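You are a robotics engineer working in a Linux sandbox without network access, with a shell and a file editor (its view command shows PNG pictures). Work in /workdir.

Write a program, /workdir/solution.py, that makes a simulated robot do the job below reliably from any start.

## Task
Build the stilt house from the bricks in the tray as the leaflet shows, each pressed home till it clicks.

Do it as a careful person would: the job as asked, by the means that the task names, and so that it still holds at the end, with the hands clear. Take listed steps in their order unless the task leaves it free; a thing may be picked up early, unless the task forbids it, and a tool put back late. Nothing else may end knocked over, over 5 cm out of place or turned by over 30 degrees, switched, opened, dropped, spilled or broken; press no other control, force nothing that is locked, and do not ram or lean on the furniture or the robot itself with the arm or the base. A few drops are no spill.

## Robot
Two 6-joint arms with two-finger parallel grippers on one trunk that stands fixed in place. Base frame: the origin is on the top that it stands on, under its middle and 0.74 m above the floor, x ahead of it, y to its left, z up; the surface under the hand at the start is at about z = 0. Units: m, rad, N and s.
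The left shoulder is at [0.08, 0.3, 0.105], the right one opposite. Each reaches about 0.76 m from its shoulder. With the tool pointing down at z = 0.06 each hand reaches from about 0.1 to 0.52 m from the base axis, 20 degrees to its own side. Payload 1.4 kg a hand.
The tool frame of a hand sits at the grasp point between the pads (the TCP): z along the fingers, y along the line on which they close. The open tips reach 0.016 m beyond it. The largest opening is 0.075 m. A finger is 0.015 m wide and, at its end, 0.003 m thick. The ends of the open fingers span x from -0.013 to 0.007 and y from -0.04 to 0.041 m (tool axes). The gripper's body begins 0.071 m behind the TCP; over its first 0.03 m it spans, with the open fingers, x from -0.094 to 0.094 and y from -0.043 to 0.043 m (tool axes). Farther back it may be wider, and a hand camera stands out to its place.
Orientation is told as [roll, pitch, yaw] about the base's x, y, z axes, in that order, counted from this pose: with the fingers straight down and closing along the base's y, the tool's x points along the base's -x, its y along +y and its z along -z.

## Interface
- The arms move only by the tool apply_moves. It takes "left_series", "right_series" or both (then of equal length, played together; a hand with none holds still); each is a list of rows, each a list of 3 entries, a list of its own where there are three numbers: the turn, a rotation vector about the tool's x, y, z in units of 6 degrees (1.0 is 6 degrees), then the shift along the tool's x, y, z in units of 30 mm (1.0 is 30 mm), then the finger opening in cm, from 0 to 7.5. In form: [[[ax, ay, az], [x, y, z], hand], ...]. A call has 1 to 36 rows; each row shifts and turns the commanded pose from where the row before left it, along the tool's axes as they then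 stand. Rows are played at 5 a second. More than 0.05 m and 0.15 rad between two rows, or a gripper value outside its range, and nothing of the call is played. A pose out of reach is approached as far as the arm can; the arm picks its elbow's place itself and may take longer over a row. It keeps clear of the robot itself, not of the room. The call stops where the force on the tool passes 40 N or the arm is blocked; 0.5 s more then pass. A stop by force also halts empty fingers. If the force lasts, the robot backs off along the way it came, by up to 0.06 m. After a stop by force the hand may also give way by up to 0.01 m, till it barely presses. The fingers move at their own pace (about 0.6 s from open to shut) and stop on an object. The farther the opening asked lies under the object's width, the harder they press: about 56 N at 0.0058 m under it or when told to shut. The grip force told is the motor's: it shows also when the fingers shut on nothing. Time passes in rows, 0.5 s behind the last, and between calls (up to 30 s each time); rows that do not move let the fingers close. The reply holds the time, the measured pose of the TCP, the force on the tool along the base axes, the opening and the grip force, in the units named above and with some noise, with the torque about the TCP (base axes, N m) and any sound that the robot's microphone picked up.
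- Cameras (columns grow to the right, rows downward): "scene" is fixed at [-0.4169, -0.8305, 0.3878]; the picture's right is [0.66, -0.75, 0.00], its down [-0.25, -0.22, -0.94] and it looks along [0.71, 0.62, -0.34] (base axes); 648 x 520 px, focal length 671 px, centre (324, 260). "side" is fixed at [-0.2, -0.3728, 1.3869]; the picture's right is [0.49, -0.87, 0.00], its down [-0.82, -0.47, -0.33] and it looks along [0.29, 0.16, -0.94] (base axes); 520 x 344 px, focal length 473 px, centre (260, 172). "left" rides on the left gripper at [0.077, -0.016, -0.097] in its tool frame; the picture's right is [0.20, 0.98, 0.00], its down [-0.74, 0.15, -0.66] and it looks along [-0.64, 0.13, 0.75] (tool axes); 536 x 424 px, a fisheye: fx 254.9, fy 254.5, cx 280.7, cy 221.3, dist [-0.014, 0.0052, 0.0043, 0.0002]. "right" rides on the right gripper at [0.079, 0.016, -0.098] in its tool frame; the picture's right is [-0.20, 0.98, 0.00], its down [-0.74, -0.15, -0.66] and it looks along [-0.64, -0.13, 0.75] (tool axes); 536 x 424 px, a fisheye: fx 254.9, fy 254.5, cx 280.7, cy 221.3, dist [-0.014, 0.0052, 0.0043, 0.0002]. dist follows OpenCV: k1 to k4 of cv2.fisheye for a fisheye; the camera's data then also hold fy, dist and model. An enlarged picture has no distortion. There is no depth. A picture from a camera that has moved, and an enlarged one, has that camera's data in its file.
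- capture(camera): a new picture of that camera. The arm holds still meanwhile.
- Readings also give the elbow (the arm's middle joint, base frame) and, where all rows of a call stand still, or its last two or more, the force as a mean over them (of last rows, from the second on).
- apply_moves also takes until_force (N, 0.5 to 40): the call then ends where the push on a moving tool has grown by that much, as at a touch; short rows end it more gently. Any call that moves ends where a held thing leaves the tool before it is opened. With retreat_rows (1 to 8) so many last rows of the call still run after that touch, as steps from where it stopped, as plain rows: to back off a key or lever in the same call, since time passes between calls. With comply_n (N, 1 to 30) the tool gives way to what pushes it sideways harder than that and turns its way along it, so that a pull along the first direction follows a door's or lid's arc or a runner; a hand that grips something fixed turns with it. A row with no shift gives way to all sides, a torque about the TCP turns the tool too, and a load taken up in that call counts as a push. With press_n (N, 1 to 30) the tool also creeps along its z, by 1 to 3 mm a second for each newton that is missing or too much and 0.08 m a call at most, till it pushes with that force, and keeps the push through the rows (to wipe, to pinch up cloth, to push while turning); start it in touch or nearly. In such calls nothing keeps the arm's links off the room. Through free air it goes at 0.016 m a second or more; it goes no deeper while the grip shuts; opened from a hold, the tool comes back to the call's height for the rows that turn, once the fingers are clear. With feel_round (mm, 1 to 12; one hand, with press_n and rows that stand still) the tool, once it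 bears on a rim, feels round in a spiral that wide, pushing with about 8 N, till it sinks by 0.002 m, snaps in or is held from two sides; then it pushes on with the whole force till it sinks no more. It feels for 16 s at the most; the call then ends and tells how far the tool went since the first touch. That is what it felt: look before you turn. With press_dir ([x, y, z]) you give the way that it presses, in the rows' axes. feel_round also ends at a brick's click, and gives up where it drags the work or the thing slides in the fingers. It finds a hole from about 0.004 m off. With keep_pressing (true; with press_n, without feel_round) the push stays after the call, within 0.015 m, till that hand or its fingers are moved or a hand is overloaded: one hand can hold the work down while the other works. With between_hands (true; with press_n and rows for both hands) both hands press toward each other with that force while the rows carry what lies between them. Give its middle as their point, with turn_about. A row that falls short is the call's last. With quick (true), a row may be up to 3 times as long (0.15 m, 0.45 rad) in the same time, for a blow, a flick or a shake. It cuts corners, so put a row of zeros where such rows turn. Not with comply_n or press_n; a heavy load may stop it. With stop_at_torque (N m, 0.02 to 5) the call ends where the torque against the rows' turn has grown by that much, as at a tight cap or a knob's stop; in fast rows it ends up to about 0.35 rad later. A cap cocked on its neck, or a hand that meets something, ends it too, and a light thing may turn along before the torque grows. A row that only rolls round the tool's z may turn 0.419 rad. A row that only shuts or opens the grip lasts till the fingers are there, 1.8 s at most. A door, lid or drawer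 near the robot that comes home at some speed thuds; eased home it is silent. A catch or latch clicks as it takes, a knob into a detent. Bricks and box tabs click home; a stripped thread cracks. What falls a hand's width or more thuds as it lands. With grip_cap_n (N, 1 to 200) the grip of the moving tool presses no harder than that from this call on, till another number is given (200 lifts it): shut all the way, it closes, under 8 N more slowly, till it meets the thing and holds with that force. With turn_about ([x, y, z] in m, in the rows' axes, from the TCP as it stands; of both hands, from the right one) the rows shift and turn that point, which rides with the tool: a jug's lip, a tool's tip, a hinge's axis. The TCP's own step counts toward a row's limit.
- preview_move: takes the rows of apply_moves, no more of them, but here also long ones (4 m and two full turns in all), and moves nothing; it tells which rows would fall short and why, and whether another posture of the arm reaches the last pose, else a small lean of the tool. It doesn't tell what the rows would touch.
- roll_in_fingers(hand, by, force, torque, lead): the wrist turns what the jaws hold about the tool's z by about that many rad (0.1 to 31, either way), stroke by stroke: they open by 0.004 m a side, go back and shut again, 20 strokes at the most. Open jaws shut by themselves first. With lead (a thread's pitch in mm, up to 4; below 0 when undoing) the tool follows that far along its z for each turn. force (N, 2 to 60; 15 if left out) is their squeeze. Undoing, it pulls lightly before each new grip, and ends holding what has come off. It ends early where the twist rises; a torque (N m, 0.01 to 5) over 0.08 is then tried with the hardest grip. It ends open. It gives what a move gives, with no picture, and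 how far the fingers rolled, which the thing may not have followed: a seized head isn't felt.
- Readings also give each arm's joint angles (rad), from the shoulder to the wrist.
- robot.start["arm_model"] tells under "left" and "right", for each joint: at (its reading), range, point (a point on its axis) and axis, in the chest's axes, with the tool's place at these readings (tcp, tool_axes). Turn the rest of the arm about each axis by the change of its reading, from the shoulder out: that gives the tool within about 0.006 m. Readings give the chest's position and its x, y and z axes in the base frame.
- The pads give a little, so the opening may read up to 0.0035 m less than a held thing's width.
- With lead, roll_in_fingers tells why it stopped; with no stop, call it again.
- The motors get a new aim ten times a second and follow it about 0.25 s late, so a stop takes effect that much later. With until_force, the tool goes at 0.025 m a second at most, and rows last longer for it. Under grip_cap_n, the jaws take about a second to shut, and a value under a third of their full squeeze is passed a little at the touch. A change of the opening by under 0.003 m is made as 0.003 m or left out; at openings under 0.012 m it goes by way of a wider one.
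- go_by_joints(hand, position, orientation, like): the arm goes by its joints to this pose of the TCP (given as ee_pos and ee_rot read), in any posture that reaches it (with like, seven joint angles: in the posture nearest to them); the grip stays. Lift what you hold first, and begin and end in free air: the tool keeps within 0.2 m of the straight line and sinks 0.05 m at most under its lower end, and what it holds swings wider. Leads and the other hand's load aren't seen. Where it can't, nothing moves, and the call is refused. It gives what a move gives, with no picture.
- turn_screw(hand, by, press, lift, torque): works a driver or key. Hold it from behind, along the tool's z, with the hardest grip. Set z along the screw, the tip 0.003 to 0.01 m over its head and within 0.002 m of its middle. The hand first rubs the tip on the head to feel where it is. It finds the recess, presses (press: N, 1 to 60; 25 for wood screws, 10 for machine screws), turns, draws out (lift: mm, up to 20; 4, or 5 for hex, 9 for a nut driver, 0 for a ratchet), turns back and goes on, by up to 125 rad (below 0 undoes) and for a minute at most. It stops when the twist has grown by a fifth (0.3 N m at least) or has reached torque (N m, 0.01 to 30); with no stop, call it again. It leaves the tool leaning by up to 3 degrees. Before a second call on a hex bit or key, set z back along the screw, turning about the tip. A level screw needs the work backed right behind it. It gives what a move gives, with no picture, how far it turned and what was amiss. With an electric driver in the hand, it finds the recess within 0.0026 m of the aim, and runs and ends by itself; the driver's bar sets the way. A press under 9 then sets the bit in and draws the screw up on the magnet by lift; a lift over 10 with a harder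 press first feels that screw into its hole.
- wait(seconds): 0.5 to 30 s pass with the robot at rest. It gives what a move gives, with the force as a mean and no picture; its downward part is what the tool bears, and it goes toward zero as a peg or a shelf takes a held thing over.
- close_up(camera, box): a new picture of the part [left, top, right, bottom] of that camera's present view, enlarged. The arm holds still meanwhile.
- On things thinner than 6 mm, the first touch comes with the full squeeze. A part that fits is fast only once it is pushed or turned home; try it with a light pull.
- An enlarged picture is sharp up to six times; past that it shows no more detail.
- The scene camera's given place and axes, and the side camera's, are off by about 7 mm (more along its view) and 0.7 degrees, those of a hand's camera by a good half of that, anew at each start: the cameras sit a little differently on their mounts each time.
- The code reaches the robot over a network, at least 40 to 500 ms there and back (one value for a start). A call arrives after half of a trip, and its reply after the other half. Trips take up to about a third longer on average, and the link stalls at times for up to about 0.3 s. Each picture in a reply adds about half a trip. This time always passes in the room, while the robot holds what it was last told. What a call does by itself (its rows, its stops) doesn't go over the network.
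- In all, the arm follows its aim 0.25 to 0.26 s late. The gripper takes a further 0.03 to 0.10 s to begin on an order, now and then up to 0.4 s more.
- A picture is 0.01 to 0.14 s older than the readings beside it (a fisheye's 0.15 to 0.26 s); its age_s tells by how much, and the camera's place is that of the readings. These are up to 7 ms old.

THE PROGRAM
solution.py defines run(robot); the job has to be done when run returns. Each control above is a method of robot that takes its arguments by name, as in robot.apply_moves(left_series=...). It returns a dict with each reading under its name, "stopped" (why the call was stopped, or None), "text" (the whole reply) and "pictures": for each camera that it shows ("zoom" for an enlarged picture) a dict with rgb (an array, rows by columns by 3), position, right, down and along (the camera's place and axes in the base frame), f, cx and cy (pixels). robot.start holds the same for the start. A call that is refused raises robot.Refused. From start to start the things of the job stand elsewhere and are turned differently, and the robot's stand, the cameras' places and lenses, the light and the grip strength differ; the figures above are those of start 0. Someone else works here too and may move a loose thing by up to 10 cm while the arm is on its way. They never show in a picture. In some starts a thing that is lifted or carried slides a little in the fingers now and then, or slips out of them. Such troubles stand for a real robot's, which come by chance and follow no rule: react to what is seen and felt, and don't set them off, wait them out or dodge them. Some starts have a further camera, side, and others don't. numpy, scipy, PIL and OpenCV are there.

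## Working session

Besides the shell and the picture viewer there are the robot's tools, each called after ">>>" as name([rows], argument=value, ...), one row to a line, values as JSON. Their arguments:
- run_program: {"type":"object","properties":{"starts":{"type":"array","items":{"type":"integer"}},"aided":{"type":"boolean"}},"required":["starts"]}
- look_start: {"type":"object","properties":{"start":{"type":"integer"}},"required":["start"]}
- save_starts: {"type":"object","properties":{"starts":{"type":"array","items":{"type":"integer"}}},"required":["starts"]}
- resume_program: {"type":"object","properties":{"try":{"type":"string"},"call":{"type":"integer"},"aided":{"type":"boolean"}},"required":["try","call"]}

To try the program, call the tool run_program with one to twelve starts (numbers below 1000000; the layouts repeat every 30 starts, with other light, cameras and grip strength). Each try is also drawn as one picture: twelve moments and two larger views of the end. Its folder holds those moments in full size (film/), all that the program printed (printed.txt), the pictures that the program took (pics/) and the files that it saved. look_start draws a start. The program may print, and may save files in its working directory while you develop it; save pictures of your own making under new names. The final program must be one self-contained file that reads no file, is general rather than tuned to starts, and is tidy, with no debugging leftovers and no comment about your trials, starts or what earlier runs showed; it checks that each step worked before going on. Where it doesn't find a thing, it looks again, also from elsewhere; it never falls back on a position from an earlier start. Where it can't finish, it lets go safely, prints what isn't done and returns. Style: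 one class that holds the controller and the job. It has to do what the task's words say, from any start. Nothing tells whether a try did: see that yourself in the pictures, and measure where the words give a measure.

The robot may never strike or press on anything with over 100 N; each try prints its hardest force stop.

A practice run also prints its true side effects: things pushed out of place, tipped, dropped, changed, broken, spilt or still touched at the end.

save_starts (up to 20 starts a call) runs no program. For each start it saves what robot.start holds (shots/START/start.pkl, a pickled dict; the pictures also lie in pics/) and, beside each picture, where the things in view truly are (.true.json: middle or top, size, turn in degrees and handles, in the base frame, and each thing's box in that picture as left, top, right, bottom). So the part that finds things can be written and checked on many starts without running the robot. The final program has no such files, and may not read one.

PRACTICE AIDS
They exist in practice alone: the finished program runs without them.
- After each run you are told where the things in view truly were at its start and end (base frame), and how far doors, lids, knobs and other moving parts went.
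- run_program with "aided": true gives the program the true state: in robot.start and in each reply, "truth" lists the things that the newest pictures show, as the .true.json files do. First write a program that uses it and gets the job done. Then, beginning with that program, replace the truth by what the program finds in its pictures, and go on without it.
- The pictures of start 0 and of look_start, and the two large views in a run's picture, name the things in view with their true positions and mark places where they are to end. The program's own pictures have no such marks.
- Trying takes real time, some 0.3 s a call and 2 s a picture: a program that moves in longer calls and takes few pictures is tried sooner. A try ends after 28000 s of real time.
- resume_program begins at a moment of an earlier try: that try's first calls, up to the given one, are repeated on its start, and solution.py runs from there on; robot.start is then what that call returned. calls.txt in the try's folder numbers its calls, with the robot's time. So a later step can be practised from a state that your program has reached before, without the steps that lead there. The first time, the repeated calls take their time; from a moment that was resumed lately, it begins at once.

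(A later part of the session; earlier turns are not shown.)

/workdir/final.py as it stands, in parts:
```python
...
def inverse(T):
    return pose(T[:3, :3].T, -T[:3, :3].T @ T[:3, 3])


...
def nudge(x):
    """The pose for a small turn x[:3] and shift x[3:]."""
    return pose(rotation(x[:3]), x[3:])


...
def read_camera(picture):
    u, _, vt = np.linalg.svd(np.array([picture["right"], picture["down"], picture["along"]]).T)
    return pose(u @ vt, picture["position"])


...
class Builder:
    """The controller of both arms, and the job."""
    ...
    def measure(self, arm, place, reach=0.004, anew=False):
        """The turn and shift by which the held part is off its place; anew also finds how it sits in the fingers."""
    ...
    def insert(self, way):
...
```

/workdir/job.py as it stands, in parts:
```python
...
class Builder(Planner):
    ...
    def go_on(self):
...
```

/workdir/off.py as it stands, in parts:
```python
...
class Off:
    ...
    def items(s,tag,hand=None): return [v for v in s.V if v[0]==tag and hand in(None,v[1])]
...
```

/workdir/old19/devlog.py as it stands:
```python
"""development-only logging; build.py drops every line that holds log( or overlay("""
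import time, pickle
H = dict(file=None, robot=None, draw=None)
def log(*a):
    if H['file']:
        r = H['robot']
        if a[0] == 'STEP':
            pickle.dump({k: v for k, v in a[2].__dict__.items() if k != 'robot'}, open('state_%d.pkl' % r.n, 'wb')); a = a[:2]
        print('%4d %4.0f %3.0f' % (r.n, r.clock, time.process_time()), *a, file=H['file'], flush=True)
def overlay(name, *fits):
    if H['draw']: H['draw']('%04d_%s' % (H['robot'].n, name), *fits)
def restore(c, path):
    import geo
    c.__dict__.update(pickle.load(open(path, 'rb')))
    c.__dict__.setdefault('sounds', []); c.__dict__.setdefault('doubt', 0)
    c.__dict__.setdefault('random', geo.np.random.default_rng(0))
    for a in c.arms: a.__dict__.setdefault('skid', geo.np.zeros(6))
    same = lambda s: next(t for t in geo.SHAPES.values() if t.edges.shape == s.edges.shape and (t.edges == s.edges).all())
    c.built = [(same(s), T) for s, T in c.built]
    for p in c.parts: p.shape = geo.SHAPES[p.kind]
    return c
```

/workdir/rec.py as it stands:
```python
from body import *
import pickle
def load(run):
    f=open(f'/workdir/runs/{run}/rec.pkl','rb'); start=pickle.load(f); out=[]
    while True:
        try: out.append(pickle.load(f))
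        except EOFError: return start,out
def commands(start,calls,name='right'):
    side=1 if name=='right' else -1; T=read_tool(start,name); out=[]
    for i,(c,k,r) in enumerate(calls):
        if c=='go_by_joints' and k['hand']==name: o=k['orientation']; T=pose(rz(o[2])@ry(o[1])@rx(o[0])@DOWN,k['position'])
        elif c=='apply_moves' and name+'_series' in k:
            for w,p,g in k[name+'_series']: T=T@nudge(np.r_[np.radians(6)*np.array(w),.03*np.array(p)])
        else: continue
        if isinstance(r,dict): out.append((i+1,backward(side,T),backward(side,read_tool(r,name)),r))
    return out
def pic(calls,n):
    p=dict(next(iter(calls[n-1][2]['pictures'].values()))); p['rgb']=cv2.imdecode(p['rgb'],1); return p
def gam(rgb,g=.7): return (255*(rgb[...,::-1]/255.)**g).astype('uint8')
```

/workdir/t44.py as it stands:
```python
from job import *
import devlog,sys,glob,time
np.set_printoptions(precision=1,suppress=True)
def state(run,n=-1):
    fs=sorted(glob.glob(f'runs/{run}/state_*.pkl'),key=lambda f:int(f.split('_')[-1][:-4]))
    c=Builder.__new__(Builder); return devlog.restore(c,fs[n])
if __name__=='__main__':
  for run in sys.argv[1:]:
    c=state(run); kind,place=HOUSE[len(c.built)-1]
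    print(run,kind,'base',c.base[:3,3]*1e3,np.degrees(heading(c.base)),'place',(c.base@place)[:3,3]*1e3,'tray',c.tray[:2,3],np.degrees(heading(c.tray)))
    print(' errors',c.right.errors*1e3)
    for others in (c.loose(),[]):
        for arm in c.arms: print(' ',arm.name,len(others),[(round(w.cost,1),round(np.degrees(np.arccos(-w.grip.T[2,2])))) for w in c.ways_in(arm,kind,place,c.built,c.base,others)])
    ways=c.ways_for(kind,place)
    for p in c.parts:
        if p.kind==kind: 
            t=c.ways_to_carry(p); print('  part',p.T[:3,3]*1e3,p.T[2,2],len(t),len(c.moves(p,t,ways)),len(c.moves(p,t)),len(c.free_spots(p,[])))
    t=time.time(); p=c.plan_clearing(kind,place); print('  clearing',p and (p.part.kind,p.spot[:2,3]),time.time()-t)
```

```bash
cd /workdir && awk '$1>=501 && $1<=600' runs/037_start207/log.txt | tr -s ' ' | cut -c1-175
```

```text
 501 957 64 PLAN red ('red', 'right', 'direct', array([ 340.86, -261.27]), np.float64(2.3), 'lean 14')
 504 964 65 rows 0.49 0.26 381 381
 504 964 65 locate 0.49 [-0.22 -0.68 8.77 -2.83 3.05 -0.15]
 506 967 65 locate 0.50 [-0.45 -0.8 -2.23 -0.07 -0.27 -0.27]
 507 971 65 rehearse [-1.13 2.89 -1.52 0.4 -0.26 0.14]
 508 974 65 at grip [10.13 -3.1 -4.05 0.63 -1.85 -0.2 ]
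 509 975 65 width 62.7 of 63.6 57.7
 512 981 65 held 0.47 [ 2. 3.24 -6.54 0.64 -0.53 -0.77]
 512 981 65 measure 0.51 off [ 3.15 -1.28 -3.97 2.42 -6.05 25.83] level 21.2 F1 house [ 6.6 -0.03 -1.67 -0.52]
 513 985 65 rehearse [-6.19 0.85 0.79 0.89 1.07 0.59]
 514 985 65 measure 0.50 off [ 6.79 2.96 0.65 -0.69 1.74 8.23] level 3.5 F1 house [ 0.21 -0.07 0.17 0.27]
 516 989 65 measure 0.50 off [ -8.71 -11.94 -4.51 2.61 -2.27 4.53] level -0.4 F5 house [ 0.52 0. -0.13 -0.89]
 518 992 66 measure 0.51 off [ 0.72 -5.54 3.87 -1.03 0.23 4.21] level -0.4 F11 house [ 0.75 0.14 -0.03 -0.52]
 520 996 66 measure 0.49 off [-1.35 -1.84 3.59 0.43 0.17 3.16] level -1.4 F11 house [ 3.16 -0.07 -0.29 0.17]
 521 998 66 push 6 None [-0.5, -0.4, 9.3] [0.07, 0.09, 0.02] tilt [-0.04 -1.61 -2.96 -0.28 -0.16 -1.45]
 522 1000 66 push 12 None [2.8, 1.3, 17.6] [0.06, 0.09, 0.06] tilt [-1.91 0.43 -2.98 0.05 -0.13 -0.61]
 523 1001 66 push 18 None [0.5, -0.1, 21.5] [0.02, -0.02, 0.03] tilt [-2.74 3.39 -2.98 0.7 0.13 0.68]
 524 1001 66 measure 0.49 off [-0.69 -0.32 3.24 0.45 0.07 2.38] level -2.1 F22 house [ 1.01 1.49 -0.77 -1.75]
 525 1004 66 push 24 None [-0.4, -1.1, 25.4] [0.26, 0.02, 0.06] tilt [-8.56 15.32 -1.02 3.81 1.05 6.09]
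 526 1004 66 measure 0.45 off [ 3.36 5.28 1.57 0.52 -0.06 0.09] level -4.6 F25 house [ 2.09 2.44 -1.36 -3.61]
 527 1006 66 push 24 None [4.5, 1.6, 28.0] [-0.07, 0.72, 0.11] tilt [-7.72 12.33 -1.04 0.35 -1.39 4.89]
 528 1008 66 push 24 None [0.1, 2.0, 25.9] [0.01, 0.15, -0.02] tilt [-6.89 15.27 1.89 1.6 2.11 5.9 ]
 529 1009 66 push 24 None [1.6, -0.3, 25.7] [0.11, 0.13, 0.24] tilt [-13.78 13.43 -22.43 3.93 0.65 5.65]
 530 1011 66 push 24 None [0.5, -1.4, 24.3] [0.13, 0.01, -0.12] tilt [-6.41 17.25 24.28 4.28 0.68 7.21]
 531 1012 66 push 24 None [1.1, -1.9, 24.7] [0.3, 0.12, 0.08] tilt [-14.15 17.47 -0.04 6.13 -1.49 5.52]
 532 1014 66 push 24 pop [-2.2, -1.6, 25.2] [0.31, -0.05, 0.02] tilt [-17.65 28.35 3.98 7.09 2.73 6.5 ]
 533 1016 66 push 24 None [2.1, -0.2, 26.6] [0.27, 0.21, 0.07] tilt [-13.79 15.49 1.89 3.34 0.68 4.97]
 534 1017 66 push 29 None [0.4, -2.4, 31.1] [0.33, 0.07, 0.05] tilt [-18.15 22.47 2.93 4.37 1.28 8.53]
 535 1017 66 measure 0.41 off [14.28 13.86 -2.55 0.57 -0.16 -0.28] level -5.3 F31 house [ 3.75 0.44 -0.12 -1.98]
 536 1020 66 push 29 None [5.6, 1.3, 31.8] [0.06, 0.88, 0.1] tilt [-16.82 13.61 1.85 2.15 -1.18 8.98]
 537 1021 66 push 29 click [-2.8, -2.3, 28.9] [0.68, -0.05, 0.06] tilt [-15.72 17.47 5.79 3.07 3.04 9.15]
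 538 1023 66 push 29 None [0.0, -0.3, 29.9] [0.37, 0.1, -0.1] tilt [-15.27 17.48 24.27 4.78 1.31 8.53]
 539 1024 66 push 29 None [-0.9, -2.1, 29.0] [0.42, 0.03, 0.27] tilt [-24.78 19.82 -20.46 4.96 1.06 8.59]
 540 1026 66 push 29 None [-1.7, -4.7, 27.9] [0.66, -0.05, 0.19] tilt [-23.08 17.72 3.84 7.35 -1.17 8.01]
 541 1028 66 push 29 None [-4.4, -1.4, 28.8] [0.31, -0.66, 0.0] tilt [-22.08 29.44 5.97 7.37 3.28 7.99]
 542 1029 66 push 29 None [3.6, 2.1, 31.6] [0.17, 0.49, 0.1] tilt [-22.66 26.54 3.97 4.34 1.16 8.74]
 543 1031 66 push 33 None [3.7, 1.1, 36.1] [0.24, 0.34, 0.12] tilt [-22.75 24.58 3.94 4.9 1.4 9.12]
 544 1033 66 push 0 None [0.5, -0.4, -1.1] [-0.05, 0.09, 0.03] tilt [-8.29 -3.27 -0.15 -0.39 -0.17 0.43]
 545 1033 66 held 0.45 [ 1.47 5.56 -6.83 0.66 -0.56 -0.99]
 545 1033 67 measure 0.50 off [ 9.36 -1.18 3.52 0.35 0.21 0.07] level -4.7 F-1 house [-0.25 -0.31 -0.1 0.81]
 548 1037 67 glance 0.47 [ 0.93 0.09 -0.29 -0.4 ]
 548 1037 67 inspect 0.51 [-3.02 -1.03 -0. 0.68 -0.1 -0.62]
 548 1037 67 tips [-24. 32. 88.83] 0.0 4.218710945585845
 551 1044 67 glance 0.48 [-7.62 -1.36 -0.02 0.62]
 553 1050 67 push 6 None [-3.9, -2.3, 6.3] [-0.01, -0.01, -0.03] tilt [ 3.27 -15.66 5.85 -2.25 -0.51 1.32]
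 554 1051 67 push 12 None [-3.8, -1.6, 12.2] [-0.05, -0.06, -0.06] tilt [ 9.21 -13.98 5.81 -2.6 -0.43 2.23]
 555 1053 67 push 18 None [-0.8, -1.1, 20.4] [-0.04, -0.07, 0.0] tilt [ 10.23 -14.04 3.81 -2.44 -0.29 2.84]
 556 1055 67 push 24 None [-1.5, -1.1, 24.4] [-0.02, -0.12, -0.01] tilt [ 15.19 -11.32 5.74 -2.65 -1.3 4.66]
 557 1056 67 push 24 None [-3.1, -0.1, 26.7] [-0.1, -0.14, -0.1] tilt [ 14.49 -12.13 23.76 -2.36 -0.59 4.26]
 558 1058 67 push 24 None [0.7, 0.0, 28.1] [0.03, -0.02, 0.09] tilt [ 15.97 -12.55 -19.24 -2.59 -1.72 4.96]
 559 1060 67 push 24 None [-2.0, 0.7, 25.6] [-0.08, -0.09, -0.06] tilt [ 16.16 -12.35 5.76 -0.24 1.39 4.65]
 560 1061 67 push 24 None [-2.9, -1.8, 25.5] [0.01, -0.14, -0.02] tilt [ 14.23 -12.28 1.76 -4.92 -3.04 4.17]
 561 1063 67 push 24 None [-1.4, -0.2, 25.1] [-0.07, -0.06, -0.05] tilt [23.2 -6.77 5.6 -0.52 -4.05 4.28]
 562 1064 67 push 24 None [-1.1, 0.1, 25.6] [0.0, -0.12, 0.0] tilt [ 5.1 -20.69 2.91 -4.92 1.3 5.12]
 563 1066 67 push 24 None [-1.0, -0.2, 26.3] [-0.04, -0.02, -0.05] tilt [ 15.24 -12.34 1.76 -2.19 -1.51 5.07]
 564 1068 67 push 29 None [-0.3, 0.7, 30.3] [-0.09, -0.11, -0.04] tilt [22.24 -7.74 3.63 -2.82 -1.89 9.3 ]
 565 1069 67 push 29 None [-1.7, 0.2, 29.4] [-0.11, -0.13, -0.13] tilt [22.46 -7.53 23.63 -2.29 -1.62 9.31]
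 566 1071 67 push 29 None [-0.1, -0.3, 30.5] [0.09, -0.11, 0.09] tilt [ 24.08 -8.14 -21.38 -2.65 -1.58 9.31]
 567 1073 67 push 29 None [-3.2, 0.8, 29.8] [-0.04, -0.11, -0.04] tilt [24.16 -7.81 5.62 -0.39 1.12 9.39]
 568 1074 67 push 29 None [-3.2, -1.2, 29.0] [-0.01, -0.18, 0.01] tilt [26.31 -4.05 0.51 -4.46 -3.8 9.25]
 569 1076 67 push 29 None [-3.9, -0.5, 27.9] [-0.02, -0.21, -0.05] tilt [35.18 -0.46 5.33 -0.42 -4.65 9.25]
 570 1078 67 push 29 None [1.5, 1.0, 30.6] [-0.01, -0.05, 0.03] tilt [ 12.19 -16.13 0.83 -5.33 1.38 9.35]
 571 1079 67 push 29 None [-3.8, -2.0, 29.1] [-0.01, -0.13, -0.02] tilt [ 19.23 -11.56 0.73 -2.62 -1.55 9.38]
 572 1081 67 push 33 None [-2.0, -1.1, 34.1] [0.01, -0.16, -0.03] tilt [24.28 -7.88 0.62 -2.97 -1.47 9.8 ]
 573 1083 67 push 0 None [2.1, 1.2, 3.0] [-0.07, -0.06, -0.04] tilt [ 0.51 -13.57 1.84 -2.23 -0.29 0.21]
 575 1084 67 glance 0.48 [-4.63 0.2 1.57 0.66]
 575 1084 67 inspect 0.44 [ 0.67 -5.53 -0.65 -0. -0.23 -0.32]
 575 1084 67 SET red 0 -0.3
 575 1084 68 tips [-24. 32. 88.83] 0.0 4.302013111092769
 578 1088 68 glance 0.48 [-0.82 0.48 -0.47 -0.27]
 580 1093 68 push 6 None [-0.1, -1.3, 7.4] [-0.01, 0.01, 0.01] tilt [ 1.89 -13.67 1.35 -2.06 -1.25 0.85]
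 581 1094 68 push 12 None [-3.1, -2.0, 12.6] [0.05, -0.03, 0.03] tilt [ 4.78 -13.81 2.34 -1.92 -0.87 1.96]
 582 1096 68 push 18 None [0.3, 0.1, 21.2] [-0.06, -0.04, -0.01] tilt [ 6.79 -13.91 0.33 -2.02 -0.82 2.66]
 583 1098 68 push 24 None [-3.4, -2.2, 25.0] [0.01, -0.16, -0.04] tilt [ 12.72 -11.25 2.27 -2.38 -1.19 3.78]
 584 1099 68 push 24 None [-3.0, -1.4, 25.4] [-0.05, -0.17, -0.12] tilt [14.16 -9.23 18.24 -2.35 -1.01 3.79]
 585 1101 68 push 24 None [0.9, -0.2, 28.1] [0.01, 0.02, 0.09] tilt [ 14.66 -9.58 -23.77 -2.13 -2.07 4.7 ]
 586 1103 68 push 24 None [-1.5, 1.4, 27.6] [-0.08, -0.08, -0.03] tilt [ 15.61 -11.38 5.26 -0.07 0.2 4.47]
 587 1104 68 push 24 None [-2.3, -3.9, 26.2] [0.02, -0.11, 0.02] tilt [13.8 -9.35 0.24 -4.93 -3.69 3.91]
 588 1106 68 push 24 None [-2.7, -1.2, 25.8] [-0.01, -0.14, -0.04] tilt [25.8 -3.05 1.03 -0.06 -3.9 3.53]
 589 1108 68 push 24 None [1.6, 0.8, 27.9] [-0.09, -0.13, 0.03] tilt [ 2.67 -19.62 0.4 -5.05 0.36 4.54]
 590 1109 68 push 24 None [-3.2, -1.2, 25.9] [0.02, -0.12, -0.01] tilt [ 13.8 -11.33 -1.73 -2.07 -1. 3.99]
 591 1111 68 push 29 None [-0.2, 0.6, 30.0] [0.03, -0.11, -0.01] tilt [25.74 -5.03 0.07 -2.07 -1.79 9.06]
 592 1113 68 push 29 None [-2.9, -1.0, 28.6] [-0.07, -0.27, -0.15] tilt [26.01 -2.81 20.03 -1.89 -1.78 9.07]
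 593 1114 68 push 29 None [1.7, -1.1, 31.3] [0.0, -0.07, 0.1] tilt [ 21.68 -7.06 -23.86 -3.13 -2.48 8.82]
 594 1116 68 push 29 None [-2.5, 0.2, 29.3] [0.03, -0.16, -0.03] tilt [23.68 -6.86 3.12 -0.36 0.33 8.91]
 595 1118 68 push 29 None [-1.1, -1.5, 30.3] [0.02, -0.11, 0.0] tilt [26.83 -3.15 -1.98 -4.74 -4.56 8.88]
 596 1119 68 push 29 None [-4.8, -1.6, 28.9] [0.01, -0.16, -0.04] tilt [36.8 3.3 1.74 -0.14 -5.1 8.8 ]
 597 1121 68 push 29 None [1.9, 0.4, 31.1] [-0.03, -0.06, 0.01] tilt [ 13.7 -14.28 -1.69 -5.31 0.82 8.89]
 598 1122 68 push 29 None [-3.7, -1.3, 28.9] [0.03, -0.16, 0.0] tilt [22.76 -7.86 -1.85 -2.18 -1.86 9.03]
 599 1124 68 push 33 None [-3.0, -1.5, 32.8] [0.01, -0.18, -0.05] tilt [23.69 -7.88 0.14 -2.59 -2. 9.43]
 600 1126 68 push 33 None [-3.0, -0.3, 32.1] [-0.03, -0.14, -0.14] tilt [25.93 -6.74 20.11 -2.77 -2.05 9.43]
```

```bash
cd /workdir && cat heard.py; cat > t57.py <<'EOF'
from rec import load
import glob,sys,collections
for d in sorted(glob.glob('runs/037_start20[79]')+glob.glob('runs/035_start186')):
    start,calls=load(d[5:]); C=collections.Counter()
    for i,(name,k,r) in enumerate(calls):
        t=r.get('text','') if isinstance(r,dict) else str(r)
        if 'heard' in t or 'click' in t or 'pop' in t: C[name,r.get('heard')]+=1
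    print(d,dict(C))
start,calls=load('037_start207')
for i in (523,524,525,531,536): print(i+1,calls[i][0],{k:v for k,v in calls[i][2].items() if k not in('pictures','text')} if i in(523,536) else '',repr(calls[i][2]['text'][-200:]))
EOF
python3 t57.py
```

```text
import pickle,sys,glob
for d in sorted(sum((glob.glob(f'/workdir/runs/{a}*') for a in sys.argv[1:]),[])):
    f=open(d+'/rec.pkl','rb'); pickle.load(f); n=0; out=[]
    while True:
        try: name,k,r=pickle.load(f)
        except EOFError: break
        n+=1
        if isinstance(r,dict) and r.get('heard'): out.append('%d%s:%s'%(n,'' if name=='apply_moves' else '('+name+')',r['heard'].replace('click','c')))
    print(d[-3:],' '.join(out))
runs/035_start186 {('apply_moves', 'click'): 16, ('apply_moves', 'pop'): 2}
runs/037_start207 {('apply_moves', 'click'): 16, ('apply_moves', 'pop'): 2}
runs/037_start209 {('apply_moves', 'click'): 15, ('apply_moves', 'pop'): 2, ('apply_moves', 'click, pop, click'): 2, ('apply_moves', 'click, pop'): 1}
524 close_up {'stopped': None, '1.51 times; it has an f, cx and cy of its own': ''} '1.51 times; it has an f, cx and cy of its own'
525 apply_moves  "51, -0.226, 0.3421]\nright joints allow a turn about the tool's z of: [2.793, -1.396]\nchest position: [0.0, 0.0001, 0.1048]\nchest axes: [[1.0, 0.0, 0.0003], [0.0, 1.0, -0.0001], [-0.0003, 0.0001, 1.0]]"
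526 close_up  '1.51 times; it has an f, cx and cy of its own'
532 apply_moves  "2, 0.34]\nright joints allow a turn about the tool's z of: [2.793, -1.396]\nchest position: [0.0, 0.0001, 0.1048]\nchest axes: [[1.0, 0.0, 0.0003], [0.0, 1.0, -0.0001], [-0.0003, 0.0001, 1.0]]\nheard: pop"
537 apply_moves {'stopped': None, 'clock': 1021.2, 'left_ee_pos': [0.1685, 0.4676, 0.1575], 'left_ee_rot': [-0.005, -0.028, 0.974], 'left_ft_force': [-0.3, -1.3, 0.0], 'left_torque': [0.0, -0.01, -0.01], 'left_width': 0.0297, 'left_grasp_force': 0.1, 'left_joint angles': [-0.997, -0.126, 0.0, 1.81, 1.429, 1.564, -0.023], 'left_elbow': [0.053, 0.289, 0.3672], 'right_ee_pos': [0.3918, -0.0893, 0.0823], 'right_ee_rot': [0.033, -0.225, 1.169], 'right_ft_force': [-2.8, -2.3, 28.9], 'right_torque': [0.68, -0.05, 0.06], 'right_width': 0.0627, 'right_grasp_force': 57.8, 'right_joint angles': [0.562, 0.459, 0.0, 1.41, 1.107, 1.415, -0.599], 'right_elbow': [0.1759, -0.2269, 0.342], "right joints allow a turn about the tool's z of": [2.793, -1.396], 'chest position': [0.0, 0.0001, 0.1048], 'chest axes': [[1.0, 0.0, 0.0004], [0.0, 1.0, -0.0001], [-0.0004, 0.0001, 1.0]], 'heard': 'click'} "0.342]\nright joints allow a turn about the tool's z of: [2.793, -1.396]\nchest position: [0.0, 0.0001, 0.1048]\nchest axes: [[1.0, 0.0, 0.0004], [0.0, 1.0, -0.0001], [-0.0004, 0.0001, 1.0]]\nheard: click"
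```

```bash
cd /workdir && f(){ awk -v a=$2 -v b=$3 '$1>=a && $1<=b' runs/$1/log.txt | tr -s ' ' | sed 's/\[[^]]*, [^]]*, [^]]*\] \[[^]]*, [^]]*\] tilt//' | cut -d' ' -f2,5- | cut -c1-130; }; f 037_start197 486 522; echo; f 037_start197 788 803
```

```text
486 measure 0.48 off [-2.6 -1.03 1.67 -5.13 0.31 3.65] level -0.9 F11 house [-0.75 0.17 0.39 -0.49]
488 measure 0.45 off [11.11 -0.34 5.78 0.65 -0.31 3.38] level -1.4 F12 house [-8.3 0.38 -0.01 0.87]
489 push 6 None  [-11.38 2.28 1.15 -0.41 -0.35 -1.97]
490 push 12 None  [-11.25 4.23 1.12 -0.05 -0.47 -1.25]
491 push 18 None  [-14.76 11.21 1.03 2.21 0.21 0.22]
492 measure 0.47 off [ 3.88 6.37 -6.86 0.15 0.12 4.32] level -0.4 F24 house [ 9.89 2.66 -1.09 -3.44]
493 push 0 None  [-10.23 -2.63 -0.72 -1.1 -0.59 -3.2 ]
495 measure 0.48 off [-1.82 6.14 -6.87 -0.54 0.05 4.34] level -0.3 F11 house [ 5.88 -0.37 -0.16 -0.59]
497 measure 0.50 off [-0.31 -2.73 0.51 -0.41 0.77 4.48] level -0.1 F10 house [ 0.58 -0.14 -0.19 -0.38]
499 measure 0.44 off [11.52 -2.47 6.54 0.51 -0.28 3.55] level -1.3 F11 house [-5.5 0.27 0.28 0.89]
500 push 6 pop, click  [-11.81 1.16 0.19 -0.27 -0.27 -2.18]
501 push 12 None  [-13.75 2.25 0.17 0.45 -0.35 -1.85]
502 push 18 None  [-14.84 8.12 2.03 1.68 0.07 -0.44]
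503 measure 0.48 off [ 4.09 4.89 -7.23 -0.1 0.15 4.52] level -0.2 F23 house [ 9.19 2.27 -0.78 -2.91]
504 push 0 None  [-11.15 -3.74 0.26 -0.89 -0.38 -3.22]
506 measure 0.50 off [-5.11 1.3 -3.56 -0.01 0.09 4.58] level -0.1 F11 house [ 5.08 -0.36 -0.01 -0.31]
507 push 6 None  [ 3.2 3.63 3.72 -0.03 0.03 -3.08]
508 push 12 None  [ 1.39 6.65 3.68 0.64 -0.02 -2.34]
509 push 18 None  [-0.75 11.6 5.56 2.05 0.57 -0.66]
510 measure 0.48 off [ 0.24 5.16 -7.36 0.09 0.08 4.38] level -0.2 F24 house [ 2.71 2.71 -0.78 -3.13]
511 push 0 None  [ 0.42 -1.11 5.7 -0.63 0.29 -4.03]
513 measure 0.50 off [-4.68 0.36 -1.67 0.02 0.16 3.29] level -1.3 F11 house [ 2. -0.49 -0.38 -0.36]
514 push 6 None  [ 3.5 3.97 0.3 0.41 0.44 -1.77]
515 push 12 None  [ 3.03 4.98 2.23 1.01 -0.18 -1.42]
516 push 18 None  [ 0.76 15.83 2.12 1.97 -0.08 1.76]
517 measure 0.50 off [-1.81 10.4 -3.11 -0.02 0.09 0.54] level -4.2 F22 house [ 1.06 1.78 -0.12 -1.5 ]
518 push 18 None  [ 4.59 15.92 26.44 2.37 -0.28 1.56]
519 push 18 None  [-0.49 20.8 4.04 5.13 2.04 1.54]
520 push 18 click  [ 0.77 13.91 3.13 0.09 1.65 2.54]
521 push 18 None  [-1.69 13.06 1.18 2.41 -0.22 2.08]
522 push 0 None  [ 1.8 2.16 2.27 0.37 -0.83 -0.43]

788 push 12 None  [ -8.35 5.52 -20.67 1.83 -0.96 0.94]
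789 push 12 None  [10.62 6.57 15.77 2.12 -0.82 0.59]
790 push 12 None  [-0.74 6.51 -6.53 -0.16 -4.04 1.76]
791 push 12 None  [-0.77 6.51 -6.52 -0.1 1.97 1.62]
792 push 12 None  [ 1.67 4.56 -1.06 1.64 -0.77 0.92]
793 push 18 None  [ 1.81 5.48 -2.88 2.33 -1.6 1.15]
794 measure 0.45 off [-2.2 7.21 -0.97 -0.55 -0.15 0.6 ] level -4.0 F22 house [ 0.52 0.75 0.1 -0.71]
795 push 18 None  [ 9.26 3.98 -5.64 5.28 -4.71 1.51]
796 push 18 None  [ 6.84 5.16 -4.74 4.8 0.31 0.77]
797 push 18 None  [13.34 5.49 17.58 1.8 -1.13 1.07]
798 push 18 None  [ -6.68 5.32 -23.4 2.24 -1.12 2.07]
799 push 18 click  [10.7 -0.13 -5.48 0.55 -4.16 3.37]
800 push 18 pop, click  [ 7.23 0.19 -2.77 1.95 -1.02 1.08]
801 push 0 None  [ 4.78 -6.55 -0.76 -0.07 -0.64 0.16]
```

```bash
cd /workdir && sed -n '522,528p' runs/037_start207/calls.txt | cut -c1-200; python3 - <<'EOF'
from rec import load
import pickle
start,calls=load('037_start207')
pickle.dump([(n,k) for n,k,r in calls[:560]],open('/tmp/c207.pkl','wb'))
print(calls[524][1])
EOF
cat > solution.py <<'EOF'
import pickle
def run(robot):
    calls=pickle.load(open('/tmp/c207.pkl','rb'))
    rows=calls[524][1]['right_series']
    still=[[0,0,0],[0,0,0],rows[-1][2]]
    r=robot.apply_moves(right_series=rows+[still]*15); print('long',r.get('heard'),r['right_ee_pos'],r['right_ft_force'])
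    for i in range(526,537):
        n,k=calls[i]
        r=getattr(robot,n)(**k); print(i+1,r.get('heard'),r.get('right_ee_pos'))
EOF
```

```text
522 999.8 s apply_moves
523 1001.4 s apply_moves
524 1001.7 s close_up
525 1003.6 s apply_moves
526 1003.9 s close_up
527 1005.9 s apply_moves
528 1007.5 s apply_moves
{'right_series': [[[-0.1, 0.15666666666666665, 0.025], [0.10666666666666667, 0.04000000000000001, 0.16000000000000003], 0.0], [[-0.10166666666666667, 0.15666666666666665, 0.026666666666666665], [0.10333333333333335, 0.04000000000000001, 0.16000000000000003], 0.0], [[-0.10166666666666667, 0.15666666666666665, 0.025], [0.10666666666666667, 0.04000000000000001, 0.16000000000000003], 0.0], [[0.0, -0.0, -0.0], [-0.0, 0.0, 0.0], 0.0]]}
```

>>> resume_program(try="037_start207", call=524)

```text
start 207: the program ran to its end; ended at 1024 s after 12 calls; force stops 0; side effects: house is still touched; picture: runs/038_start207/film.png
truly, at the start (base frame, m): green base plate middle [0.351, -0.097, 0.009], turned -25.0 degrees; brown two-by-two brick middle [0.303, -0.373, 0.016], turned 92.0 degrees; brown two-by-two brick middle [0.292, -0.317, 0.016], turned -121.0 degrees; brown two-by-two brick middle [0.345, 0.265, 0.016], turned -149.0 degrees; brown two-by-two brick middle [0.3, -0.222, 0.016], turned 92.0 degrees; beige three-by-six building plate middle [0.367, -0.342, 0.009], turned 92.0 degrees; beige three-by-six building plate middle [0.433, 0.102, 0.009], turned 90.0 degrees; white one-by-four window frame middle [0.065, 0.137, 0.021], turned 83.0 degrees; white one-by-four window frame middle [0.438, -0.275, 0.025], turned -69.0 degrees; yellow one-by-four window frame middle [0.366, 0.333, 0.021], turned 91.0 degrees;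 yellow one-by-four window frame middle [0.271, 0.34, 0.021], turned 71.0 degrees; red three-by-four sloped brick middle [0.368, -0.237, 0.016], turned -177.0 degrees; red three-by-four sloped brick middle [0.352, 0.168, 0.016], turned 7.0 degrees; black two-by-four building plate middle [0.24, -0.357, 0.009], turned 88.0 degrees; grey two-by-two sloped brick middle [0.239, -0.218, 0.016], turned 91.0 degrees; blue two-by-two brick middle [0.282, 0.244, 0.016], turned 11.0 degrees
truly, at the end (base frame, m): green base plate middle [0.352, -0.097, 0.009], turned -25.0 degrees; brown two-by-two brick middle [0.382, -0.146, 0.022], turned 155.0 degrees; brown two-by-two brick middle [0.351, -0.061, 0.022], turned -25.0 degrees; brown two-by-two brick middle [0.324, -0.119, 0.022], turned -115.0 degrees; brown two-by-two brick middle [0.409, -0.088, 0.022], turned 155.0 degrees; beige three-by-six building plate middle [0.377, -0.082, 0.035], turned 155.0 degrees; beige three-by-six building plate middle [0.357, -0.125, 0.035], turned -25.0 degrees; white one-by-four window frame middle [0.36, -0.1, 0.057], turned 65.0 degrees; white one-by-four window frame middle [0.403, -0.12, 0.057], turned 65.0 degrees; yellow one-by-four window frame middle [0.365, -0.147, 0.057], turned 155.0 degrees; yellow one-by-four window frame middle [0.398, -0.074, 0.057], turned 155.0 degrees; red three-by-four sloped brick middle [0.391, -0.088, 0.086], turned 65.0 degrees; red three-by-four sloped brick middle [0.352, 0.168, 0.016], turned 7.0 degrees; black two-by-four building plate middle [0.24, -0.357, 0.009], turned 88.0 degrees; grey two-by-two sloped brick middle [0.239, -0.218, 0.016], turned 91.0 degrees; blue two-by-two brick middle [0.282, 0.244, 0.016], turned 11.0 degrees
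long None [0.3919, -0.0873, 0.0851] [0.1, -0.7, 25.2]
527 None [0.3908, -0.0871, 0.0869]
528 None [0.3923, -0.0893, 0.0841]
529 None [0.3919, -0.0874, 0.0856]
530 None [0.3916, -0.0876, 0.0838]
531 None [0.3913, -0.0862, 0.0847]
532 pop [0.393, -0.0875, 0.0839]
533 None [0.392, -0.0871, 0.0858]
534 None [0.3911, -0.0869, 0.0828]
535 None None
536 None [0.3903, -0.0876, 0.0828]
537 None [0.3924, -0.0894, 0.0826]
```

```bash
cd /workdir && cat hybrid.py x1.py dev.py
```

```text
"""resume inside a step: replay recorded replies from the last STEP state up to call N, then go live"""
import pickle, glob, cv2, dev, devlog
from job import *
class Hybrid:
    def __init__(s, robot, run, N):
        s.live=dev.Rec(robot) if robot else None; s.Refused=robot.Refused if robot else KeyError; s.N=N; s.clock=0
        s.n=max(n for n in (int(f.split('_')[-1][:-4]) for f in glob.glob(f'/workdir/runs/{run}/state_*.pkl')) if n<=N)
        s.state=f'/workdir/runs/{run}/state_{s.n}.pkl'
        s.f=open(f'/workdir/runs/{run}/rec.pkl','rb'); s.start=pickle.load(s.f)
        for _ in range(s.n): pickle.load(s.f)
    def __getattr__(s,name):
        def f(**k):
            s.n+=1
            if s.n>s.N:
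                if not s.live: raise KeyboardInterrupt
                r=getattr(s.live,name)(**k)
            else:
                n,kk,r=pickle.load(s.f)
                assert n==name,(s.n,n,name)
                if kk!=k: log('DIFFERS',s.n)
                for p in r.get('pictures',{}).values(): p['rgb']=cv2.imdecode(p['rgb'],cv2.IMREAD_UNCHANGED)
            s.clock=r.get('clock',s.clock)
            return r
        return f
def start(robot,run,N,cls=Builder):
    r=Hybrid(robot,run,N); devlog.H.update(file=dev.LOG,robot=r,draw=dev.overlay)
    c=cls.__new__(cls); c.robot=r; return devlog.restore(c,r.state)
import sys; sys.path.insert(0,'/workdir')
import os; os.environ['OMP_NUM_THREADS']=os.environ['OPENBLAS_NUM_THREADS']='1'
from hybrid import *; import traceback
cv2.setNumThreads(1)
class X(Builder):
    def press_held(s,arm,place,level):
        s.place=place; return super().press_held(arm,place,level)
    def push(s,arm,T,point,force):
        if s.robot.n>=s.robot.N:
            P=s.base@s.place; P[:3,3]=point
            def go(x,F,m=True):
                log('TRY',x,F); Builder.push(s,arm,P@nudge(np.array(x)*1e-3)@inverse(P)@T,point,F)
                if m: s.measure(arm,s.place)
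            for F in (18,5):
                for ax,a in ((2,20),(2,45),(3,4.5),(4,4.5),(0,25),(1,25)):
                    for sg in (1,-1):
                        x=np.zeros(6); x[ax]=sg*a; go(x,F)
                go(np.zeros(6),24)
            raise KeyboardInterrupt
        return super().push(arm,T,point,force)
def run(robot):
    try: start(robot,'035_start186',269,X).go_on()
    except BaseException: log(traceback.format_exc())
"""development-only helpers: logging, recording, overlays"""
import time,pickle,os,traceback
from dbg import *
np.set_printoptions(precision=2,suppress=True,linewidth=220)
LOG=open('log.txt','w')
def log(*a): print(*a,file=LOG,flush=True)
class Rec:
    def __init__(s,robot):
        s._r=robot; s.start=robot.start; s.Refused=robot.Refused; s.n=0; s.f=open('rec.pkl','wb'); s.truth={}; s.clock=0
        pickle.dump(robot.start,s.f)
    def __getattr__(s,name):
        def f(**k):
            s.n+=1
            if s.n>1500: raise KeyboardInterrupt('too many calls')
            try: r=getattr(s._r,name)(**k)
            except s.Refused as e:
                log('REFUSED',name,e); pickle.dump((name,k,str(e)),s.f); raise
            c=dict(r)
            if 'pictures' in r: c['pictures']={a:dict(p,rgb=cv2.imencode('.png',p['rgb'])[1]) for a,p in r['pictures'].items()}
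            pickle.dump((name,k,c),s.f); s.f.flush(); s.last=r; s.clock=r.get('clock',s.clock)
            return r
        return f
def overlay(name,*fits):
    ims=[cv2.resize(dots(show(f.patch,2),f.patch,f.edges,f.T,merits=f.merits),(500,500),interpolation=cv2.INTER_AREA) for f in fits if f.count]
    if ims: cv2.imwrite(name+'.jpg',np.hstack(ims))
```

```bash
cd /workdir && f(){ awk -v a=$2 -v b=$3 '$1>=a && $1<=b' runs/$1/log.txt | tr -s ' ' | sed 's/\[[^]]*, [^]]*, [^]]*\] \[[^]]*, [^]]*\] tilt//' | cut -d' ' -f2,5- | cut -c1-130; }; f 037_start207 381 403; echo; f 037_start207 476 486
cat > x2.py <<'EOF'
import sys; sys.path.insert(0,'/workdir')
import os; os.environ['OMP_NUM_THREADS']=os.environ['OPENBLAS_NUM_THREADS']='1'
from hybrid import *; import traceback
cv2.setNumThreads(1)
class X(Builder):
    def press_held(s,arm,place,level):
        s.place=place; return super().press_held(arm,place,level)
    def push(s,arm,T,point,force):
        if s.robot.n>=s.robot.N:
            P=s.base@s.place; P[:3,3]=point
            def go(x,F,m=True):
                log('TRY',x,F); Builder.push(s,arm,P@nudge(np.array(x)*1e-3)@inverse(P)@T,point,F)
                if m: s.measure(arm,s.place)
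            go(np.zeros(6),24)
            for F in (12,24):
                go(np.zeros(6),F)
                for ax,a in ((0,30),(1,30),(3,3),(4,3),(2,45)):
                    for sg in (-1,1):
                        x=np.zeros(6); x[ax]=sg*a; go(x,F)
                go(np.zeros(6),0)
            raise KeyboardInterrupt
        return super().push(arm,T,point,force)
def run(robot):
    try: start(robot,'037_start207',524,X).go_on()
    except BaseException: log(traceback.format_exc())
EOF
cp x2.py solution.py
```

```text
381 measure 0.50 off [-1.72 -0.24 4.5 0.23 0.2 3.01] level -1.5 F9 house [-0.62 0.07 -0.1 0.36]
382 push 6 None  [ 0.37 -0.64 -4.44 -0.29 -0.17 -1.22]
383 push 12 None  [-2.48 2.51 -0.69 1.03 -0.01 1.33]
384 measure 0.49 off [-0.57 1.29 4.72 0.18 0.24 0.38] level -4.1 F15 house [-1.23 1.08 -0.57 -1.08]
385 push 12 None  [-0.22 3.46 0.26 -1.48 1.93 1.87]
386 push 12 None  [ -7.67 1.59 -25.92 0.81 0.53 1.48]
387 push 12 None  [-4.25 6.49 -0.84 3.94 3.15 0.71]
388 push 12 click  [ 0.28 -2.64 -4.36 -2.09 -2. 2.39]
389 push 12 None  [-1.63 -0.47 -0.58 1.41 0.11 1.65]
390 push 0 None  [ 3.55 -5.61 -2.28 0.5 -0.41 0.15]
393 glance 0.44 [-4.43 0.78 1.37 1.03]
393 inspect 0.36 [-29.01 1.49 0.12 -0.1 0.42 0.29]
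393 tips [ 0. 8. 74.9] 0.0 3.5324847157663912
396 glance 0.47 [ 2.39 -1.04 -0.91 -0.45]
398 push 6 None  [-0.9 -8.37 -1.81 -1.12 0.29 -0.37]
399 push 12 None  [-2.82 -7.35 0.18 -1.22 0.09 0.33]
400 push 18 click  [ 6.13 -5.69 -1.71 -1.67 -1.33 1.21]
401 push 0 None  [10.96 -7.84 -0.68 -0.65 -1.76 -1.2 ]
403 glance 0.51 [-0.8 0.28 0.16 0.01]
403 inspect 0.43 [ 1.66 -2.98 0.33 -0.08 0.07 0.41]
403 SET white 1 0.4
403 STEP 9
403 PLAN yellow ('yellow', 'left', array([260.85, 138.74]), array([274.83, 337.9 ]), np.float64(1.6), 'lean 0')

477 measure 0.45 off [-5.24 3.9 2.03 -0.59 4.15 3.73] level -0.9 F8 house [ 1.56 0.09 0.31 -0.1 ]
479 measure 0.47 off [-6.26 -1.57 1.56 -0.32 0.38 4.65] level 0.1 F8 house [ 0.53 0. -0.29 -0.22]
480 push 6 None  [-4.33 4.14 -0.1 -0.72 -1.04 -3.22]
481 push 12 None  [-2.6 4.05 -1.08 -0.28 -1.27 -2.3 ]
482 measure 0.47 off [-4.71 -2.11 1.25 -0.38 0.41 4.58] level 0.0 F16 house [ 0.8 0.84 -0.29 -1.05]
483 push 0 click  [-0.41 4.91 -0.11 0.01 -0.55 -0.2 ]
486 glance 0.43 [-1.01 1.03 1.9 1.35]
486 inspect 0.45 [-1.78 -2.87 2.04 0.22 0.09 0.05]
486 SET yellow 1 0.0
486 STEP 11
486 PLAN red ('red', 'right', array([ 340.86, -261.27]), array([ 370.11, -234.85]), np.float64(1.4), 'lean 0')
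```

>>> resume_program(try="037_start207", call=524)

```text
start 207: the program ran to its end; ended at 1063 s after 50 calls; force stops 0; side effects: house is still touched; house is still touched; house is still touched; picture: runs/039_start207/film.png
truly, at the start (base frame, m): green base plate middle [0.351, -0.097, 0.009], turned -25.0 degrees; brown two-by-two brick middle [0.303, -0.373, 0.016], turned 92.0 degrees; brown two-by-two brick middle [0.292, -0.317, 0.016], turned -121.0 degrees; brown two-by-two brick middle [0.345, 0.265, 0.016], turned -149.0 degrees; brown two-by-two brick middle [0.3, -0.222, 0.016], turned 92.0 degrees; beige three-by-six building plate middle [0.367, -0.342, 0.009], turned 92.0 degrees; beige three-by-six building plate middle [0.433, 0.102, 0.009], turned 90.0 degrees; white one-by-four window frame middle [0.065, 0.137, 0.021], turned 83.0 degrees; white one-by-four window frame middle [0.438, -0.275, 0.025], turned -69.0 degrees; yellow one-by-four window frame middle [0.366, 0.333, 0.021], turned 91.0 degrees; yellow one-by-four window frame middle [0.271, 0.34, 0.021], turned 71.0 degrees; red three-by-four sloped brick middle [0.368, -0.237, 0.016], turned -177.0 degrees; red three-by-four sloped brick middle [0.352, 0.168, 0.016], turned 7.0 degrees; black two-by-four building plate middle [0.24, -0.357, 0.009], turned 88.0 degrees; grey two-by-two sloped brick middle [0.239, -0.218, 0.016], turned 91.0 degrees; blue two-by-two brick middle [0.282, 0.244, 0.016], turned 11.0 degrees
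truly, at the end (base frame, m): green base plate middle [0.352, -0.097, 0.009], turned -25.0 degrees; brown two-by-two brick middle [0.383, -0.146, 0.022], turned 155.0 degrees; brown two-by-two brick middle [0.351, -0.061, 0.022], turned -25.0 degrees; brown two-by-two brick middle [0.324, -0.119, 0.022], turned -115.0 degrees; brown two-by-two brick middle [0.409, -0.088, 0.022], turned 155.0 degrees; beige three-by-six building plate middle [0.377, -0.082, 0.035], turned 155.0 degrees; beige three-by-six building plate middle [0.357, -0.125, 0.035], turned -25.0 degrees; white one-by-four window frame middle [0.36, -0.1, 0.057], turned 65.0 degrees; white one-by-four window frame middle [0.403, -0.12, 0.057], turned 65.0 degrees; yellow one-by-four window frame middle [0.365, -0.147, 0.057], turned 155.0 degrees; yellow one-by-four window frame middle [0.398, -0.074, 0.057], turned 155.0 degrees; red three-by-four sloped brick middle [0.391, -0.088, 0.086], turned 65.0 degrees; red three-by-four sloped brick middle [0.352, 0.168, 0.016], turned 7.0 degrees; black two-by-four building plate middle [0.24, -0.357, 0.009], turned 88.0 degrees; grey two-by-two sloped brick middle [0.239, -0.218, 0.016], turned 91.0 degrees; blue two-by-two brick middle [0.282, 0.244, 0.016], turned 11.0 degrees
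```

```bash
cd /workdir && awk '$1>=524' runs/039_start207/log.txt | tr -s ' ' | sed 's/ tilt.*//; s/house.*//; s/\], \[/ /' | cut -d' ' -f5- | paste - - - | sed 's/measure 0... off//; s/push [0-9]*//; s/\t/ /g' | cut -c1-190; cp final_037.py solution.py
```

```text
 [-0.69 -0.32 3.24 0.45 0.07 2.38] level -2.1 F22  TRY [0. 0. 0. 0. 0. 0.] 24  None [0.5, 0.1, 26.1] [0.21, 0.17, 0.04]
 [ 3.81 6.79 1.93 0.5 -0.03 0.03] level -4.7 F26  TRY [0. 0. 0. 0. 0. 0.] 12  None [-0.3, -0.5, 14.2] [0.03, 0.03, 0.01]
 [1.4 2.91 3.88 0.44 0.13 0.18] level -4.4 F14  TRY [-30. 0. 0. 0. 0. 0.] 12  None [5.6, 0.1, 16.9] [0.12, 0.87, 0.08]
 [-2.47 -6.18 4.21 0.55 0.16 0.07] level -4.6 F17  TRY [30. 0. 0. 0. 0. 0.] 12  pop [-3.5, -1.3, 12.8] [0.09, -0.27, -0.05]
 [8.51 9.02 3.54 0.47 0.18 0.14] level -4.7 F13  TRY [ 0. -30. 0. 0. 0. 0.] 12  click [4.7, 1.7, 18.4] [-0.17, 0.87, 0.13]
 [ 2.54 -17.99 3.42 0.61 0.17 -0.2 ] level -5.0 F18  TRY [ 0. 30. 0. 0. 0. 0.] 12  pop [-4.1, -3.1, 12.1] [0.42, -0.27, 0.06]
 [10.99 0.93 -2.29 0.66 -0.01 -0.27] level -5.0 F12  TRY [ 0. 0. 0. -3. 0. 0.] 12  None [3.1, 1.3, 16.6] [0.12, 0.13, 0.06]
 [ 9. -7.73 2.13 0.63 0.15 -0.12] level -5.0 F17  TRY [0. 0. 0. 3. 0. 0.] 12  None [-4.5, -3.5, 12.3] [0.3, -0.5, 0.05]
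 [ 9.83 -5.58 1.51 0.59 0.14 -0.15] level -5.0 F12  TRY [ 0. 0. 0. 0. -3. 0.] 12  None [-3.0, -1.9, 12.3] [0.42, -0.27, 0.06]
 [ 9.55 -5.15 1.69 0.58 0.17 -0.11] level -4.9 F12  TRY [0. 0. 0. 0. 3. 0.] 12  None [3.0, -1.0, 16.3] [0.65, 0.27, 0.08]
 [ 9.44 -4.75 1.74 0.58 0.16 -0.14] level -4.9 F16  TRY [ 0. 0. -45. 0. 0. 0.] 12  None [4.0, 0.7, 18.1] [0.3, 0.42, 0.43]
 [ 8.43 -5.34 1.31 0.59 0.17 -0.11] level -4.9 F18  TRY [ 0. 0. 45. 0. 0. 0.] 12  None [-0.3, -0.3, 14.8] [0.23, 0.11, -0.27]
 [ 9.29 -5.1 1.36 0.58 0.15 -0.16] level -5.0 F15  TRY [0. 0. 0. 0. 0. 0.] 0  None [-1.0, -0.6, -1.2] [0.07, -0.01, 0.05]
 [ 7.98 -6.67 2.03 0.58 0.16 -0.11] level -4.9 F-1  TRY [0. 0. 0. 0. 0. 0.] 24  None [0.9, -0.2, 26.2] [0.27, 0.06, 0.07]
 [11.64 -1.5 1.04 0.67 0.08 -0.33] level -5.1 F26  TRY [-30. 0. 0. 0. 0. 0.] 24  click [4.4, -2.2, 27.3] [0.59, 0.57, 0.14]
 [ 7.56 -7. -0.85 0.6 0.03 -0.33] level -5.1 F27  TRY [30. 0. 0. 0. 0. 0.] 24  None [-4.1, -0.9, 22.1] [0.38, -0.9, -0.08]
 [16.82 12.38 -2.01 0.59 -0.06 -0.55] level -5.6 F22  TRY [ 0. -30. 0. 0. 0. 0.] 24  None [4.6, 0.9, 28.2] [-0.08, 0.82, 0.08]
 [ 8.08 -13.13 0.09 0.59 0.08 -0.56] level -5.5 F28  TRY [ 0. 30. 0. 0. 0. 0.] 24  None [-2.7, -3.8, 22.8] [0.51, -0.71, 0.01]
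 [12.88 24.61 0.52 0.36 0.04 -0.57] level -5.8 F23  TRY [ 0. 0. 0. -3. 0. 0.] 24  None [5.6, 2.3, 27.1] [-0.06, 0.87, 0.08]
 [ 6.53 2.71 0.61 0.48 0.03 -0.71] level -5.4 F27  TRY [0. 0. 0. 3. 0. 0.] 24  None [-3.9, -2.9, 23.2] [0.45, -0.83, 0.03]
 [10.51 13.05 -0.36 0.44 0.01 -0.81] level -5.8 F23  TRY [ 0. 0. 0. 0. -3. 0.] 24  None [-0.3, 0.2, 25.3] [0.07, -0.21, -0.02]
 [ 9.88 13.63 -0.43 0.42 0. -0.78] level -5.7 F25  TRY [0. 0. 0. 0. 3. 0.] 24  None [3.4, 0.7, 27.7] [0.01, 0.41, 0.04]
 [ 8.63 10.67 0.93 0.4 0.08 -0.73] level -5.6 F28  TRY [ 0. 0. -45. 0. 0. 0.] 24  None [2.2, -1.3, 26.4] [0.24, 0.31, 0.44]
 [ 9.23 12.97 -0.35 0.42 0.01 -0.78] level -5.7 F26  TRY [ 0. 0. 45. 0. 0. 0.] 24  None [0.3, 0.6, 24.7] [0.07, -0.02, -0.28]
 [10.41 13.36 -0.3 0.42 -0. -0.83] level -5.8 F25  TRY [0. 0. 0. 0. 0. 0.] 0  None [-0.9, -0.1, -1.6] [0.08, 0.04, 0.06]
 [ 4.05 -0.67 2.6 0.48 0.06 -0.58] level -5.2 F-2  Traceback (most recent call last): 24, in run
  653, in go_on
place):  620, in add
  553, in set_in
  543, in insert
  497, in seat
self.press_held(arm, place, level)  7, in press_held
  424, in press_held
place @ shift(z=0.001) @ inverse(held.T), base @ place @ shift(*studs.mean(0)), len(studs), look)  399, in press
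point, force) > HARDEST or self.clicked():  21, in push
 KeyboardInterrupt 
```

```bash
cd /workdir && cat > t58.py <<'EOF'
from t44 import *
from rec import load
c=state('037_start207',0); start,calls=load('037_start207')
for i in range(519,527):
    n,k,r=calls[i]
    if n=='close_up':
        p=r['pictures']['zoom']; T=read_camera(p)@inverse(c.right.told_mount); print(i+1,n,(T[:3,3]*1e3),p.get('age_s'),p.keys())
    else: print(i+1,n,np.array(r['right_ee_pos'])*1e3,r['clock'],r['right_ft_force'])
EOF
python3 t58.py
```

```text
520 close_up [393.6 -85.1  94.1] 0.196 dict_keys(['position', 'right', 'down', 'along', 'f', 'cx', 'cy', 'age_s', 'rgb'])
521 apply_moves [393.7 -85.7  93.4] 998.1 [-0.5, -0.4, 9.3]
522 apply_moves [393.6 -85.8  92.5] 999.8 [2.8, 1.3, 17.6]
523 apply_moves [393.2 -86.   91.1] 1001.4 [0.5, -0.1, 21.5]
524 close_up [392.8 -85.9  91.3] 0.196 dict_keys(['position', 'right', 'down', 'along', 'f', 'cx', 'cy', 'age_s', 'rgb'])
525 apply_moves [391.5 -87.2  85.1] 1003.6 [-0.4, -1.1, 25.4]
526 close_up [391.1 -87.   85.1] 0.224 dict_keys(['position', 'right', 'down', 'along', 'f', 'cx', 'cy', 'age_s', 'rgb'])
527 apply_moves [390.8 -87.   87.1] 1005.9 [4.5, 1.6, 28.0]
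```

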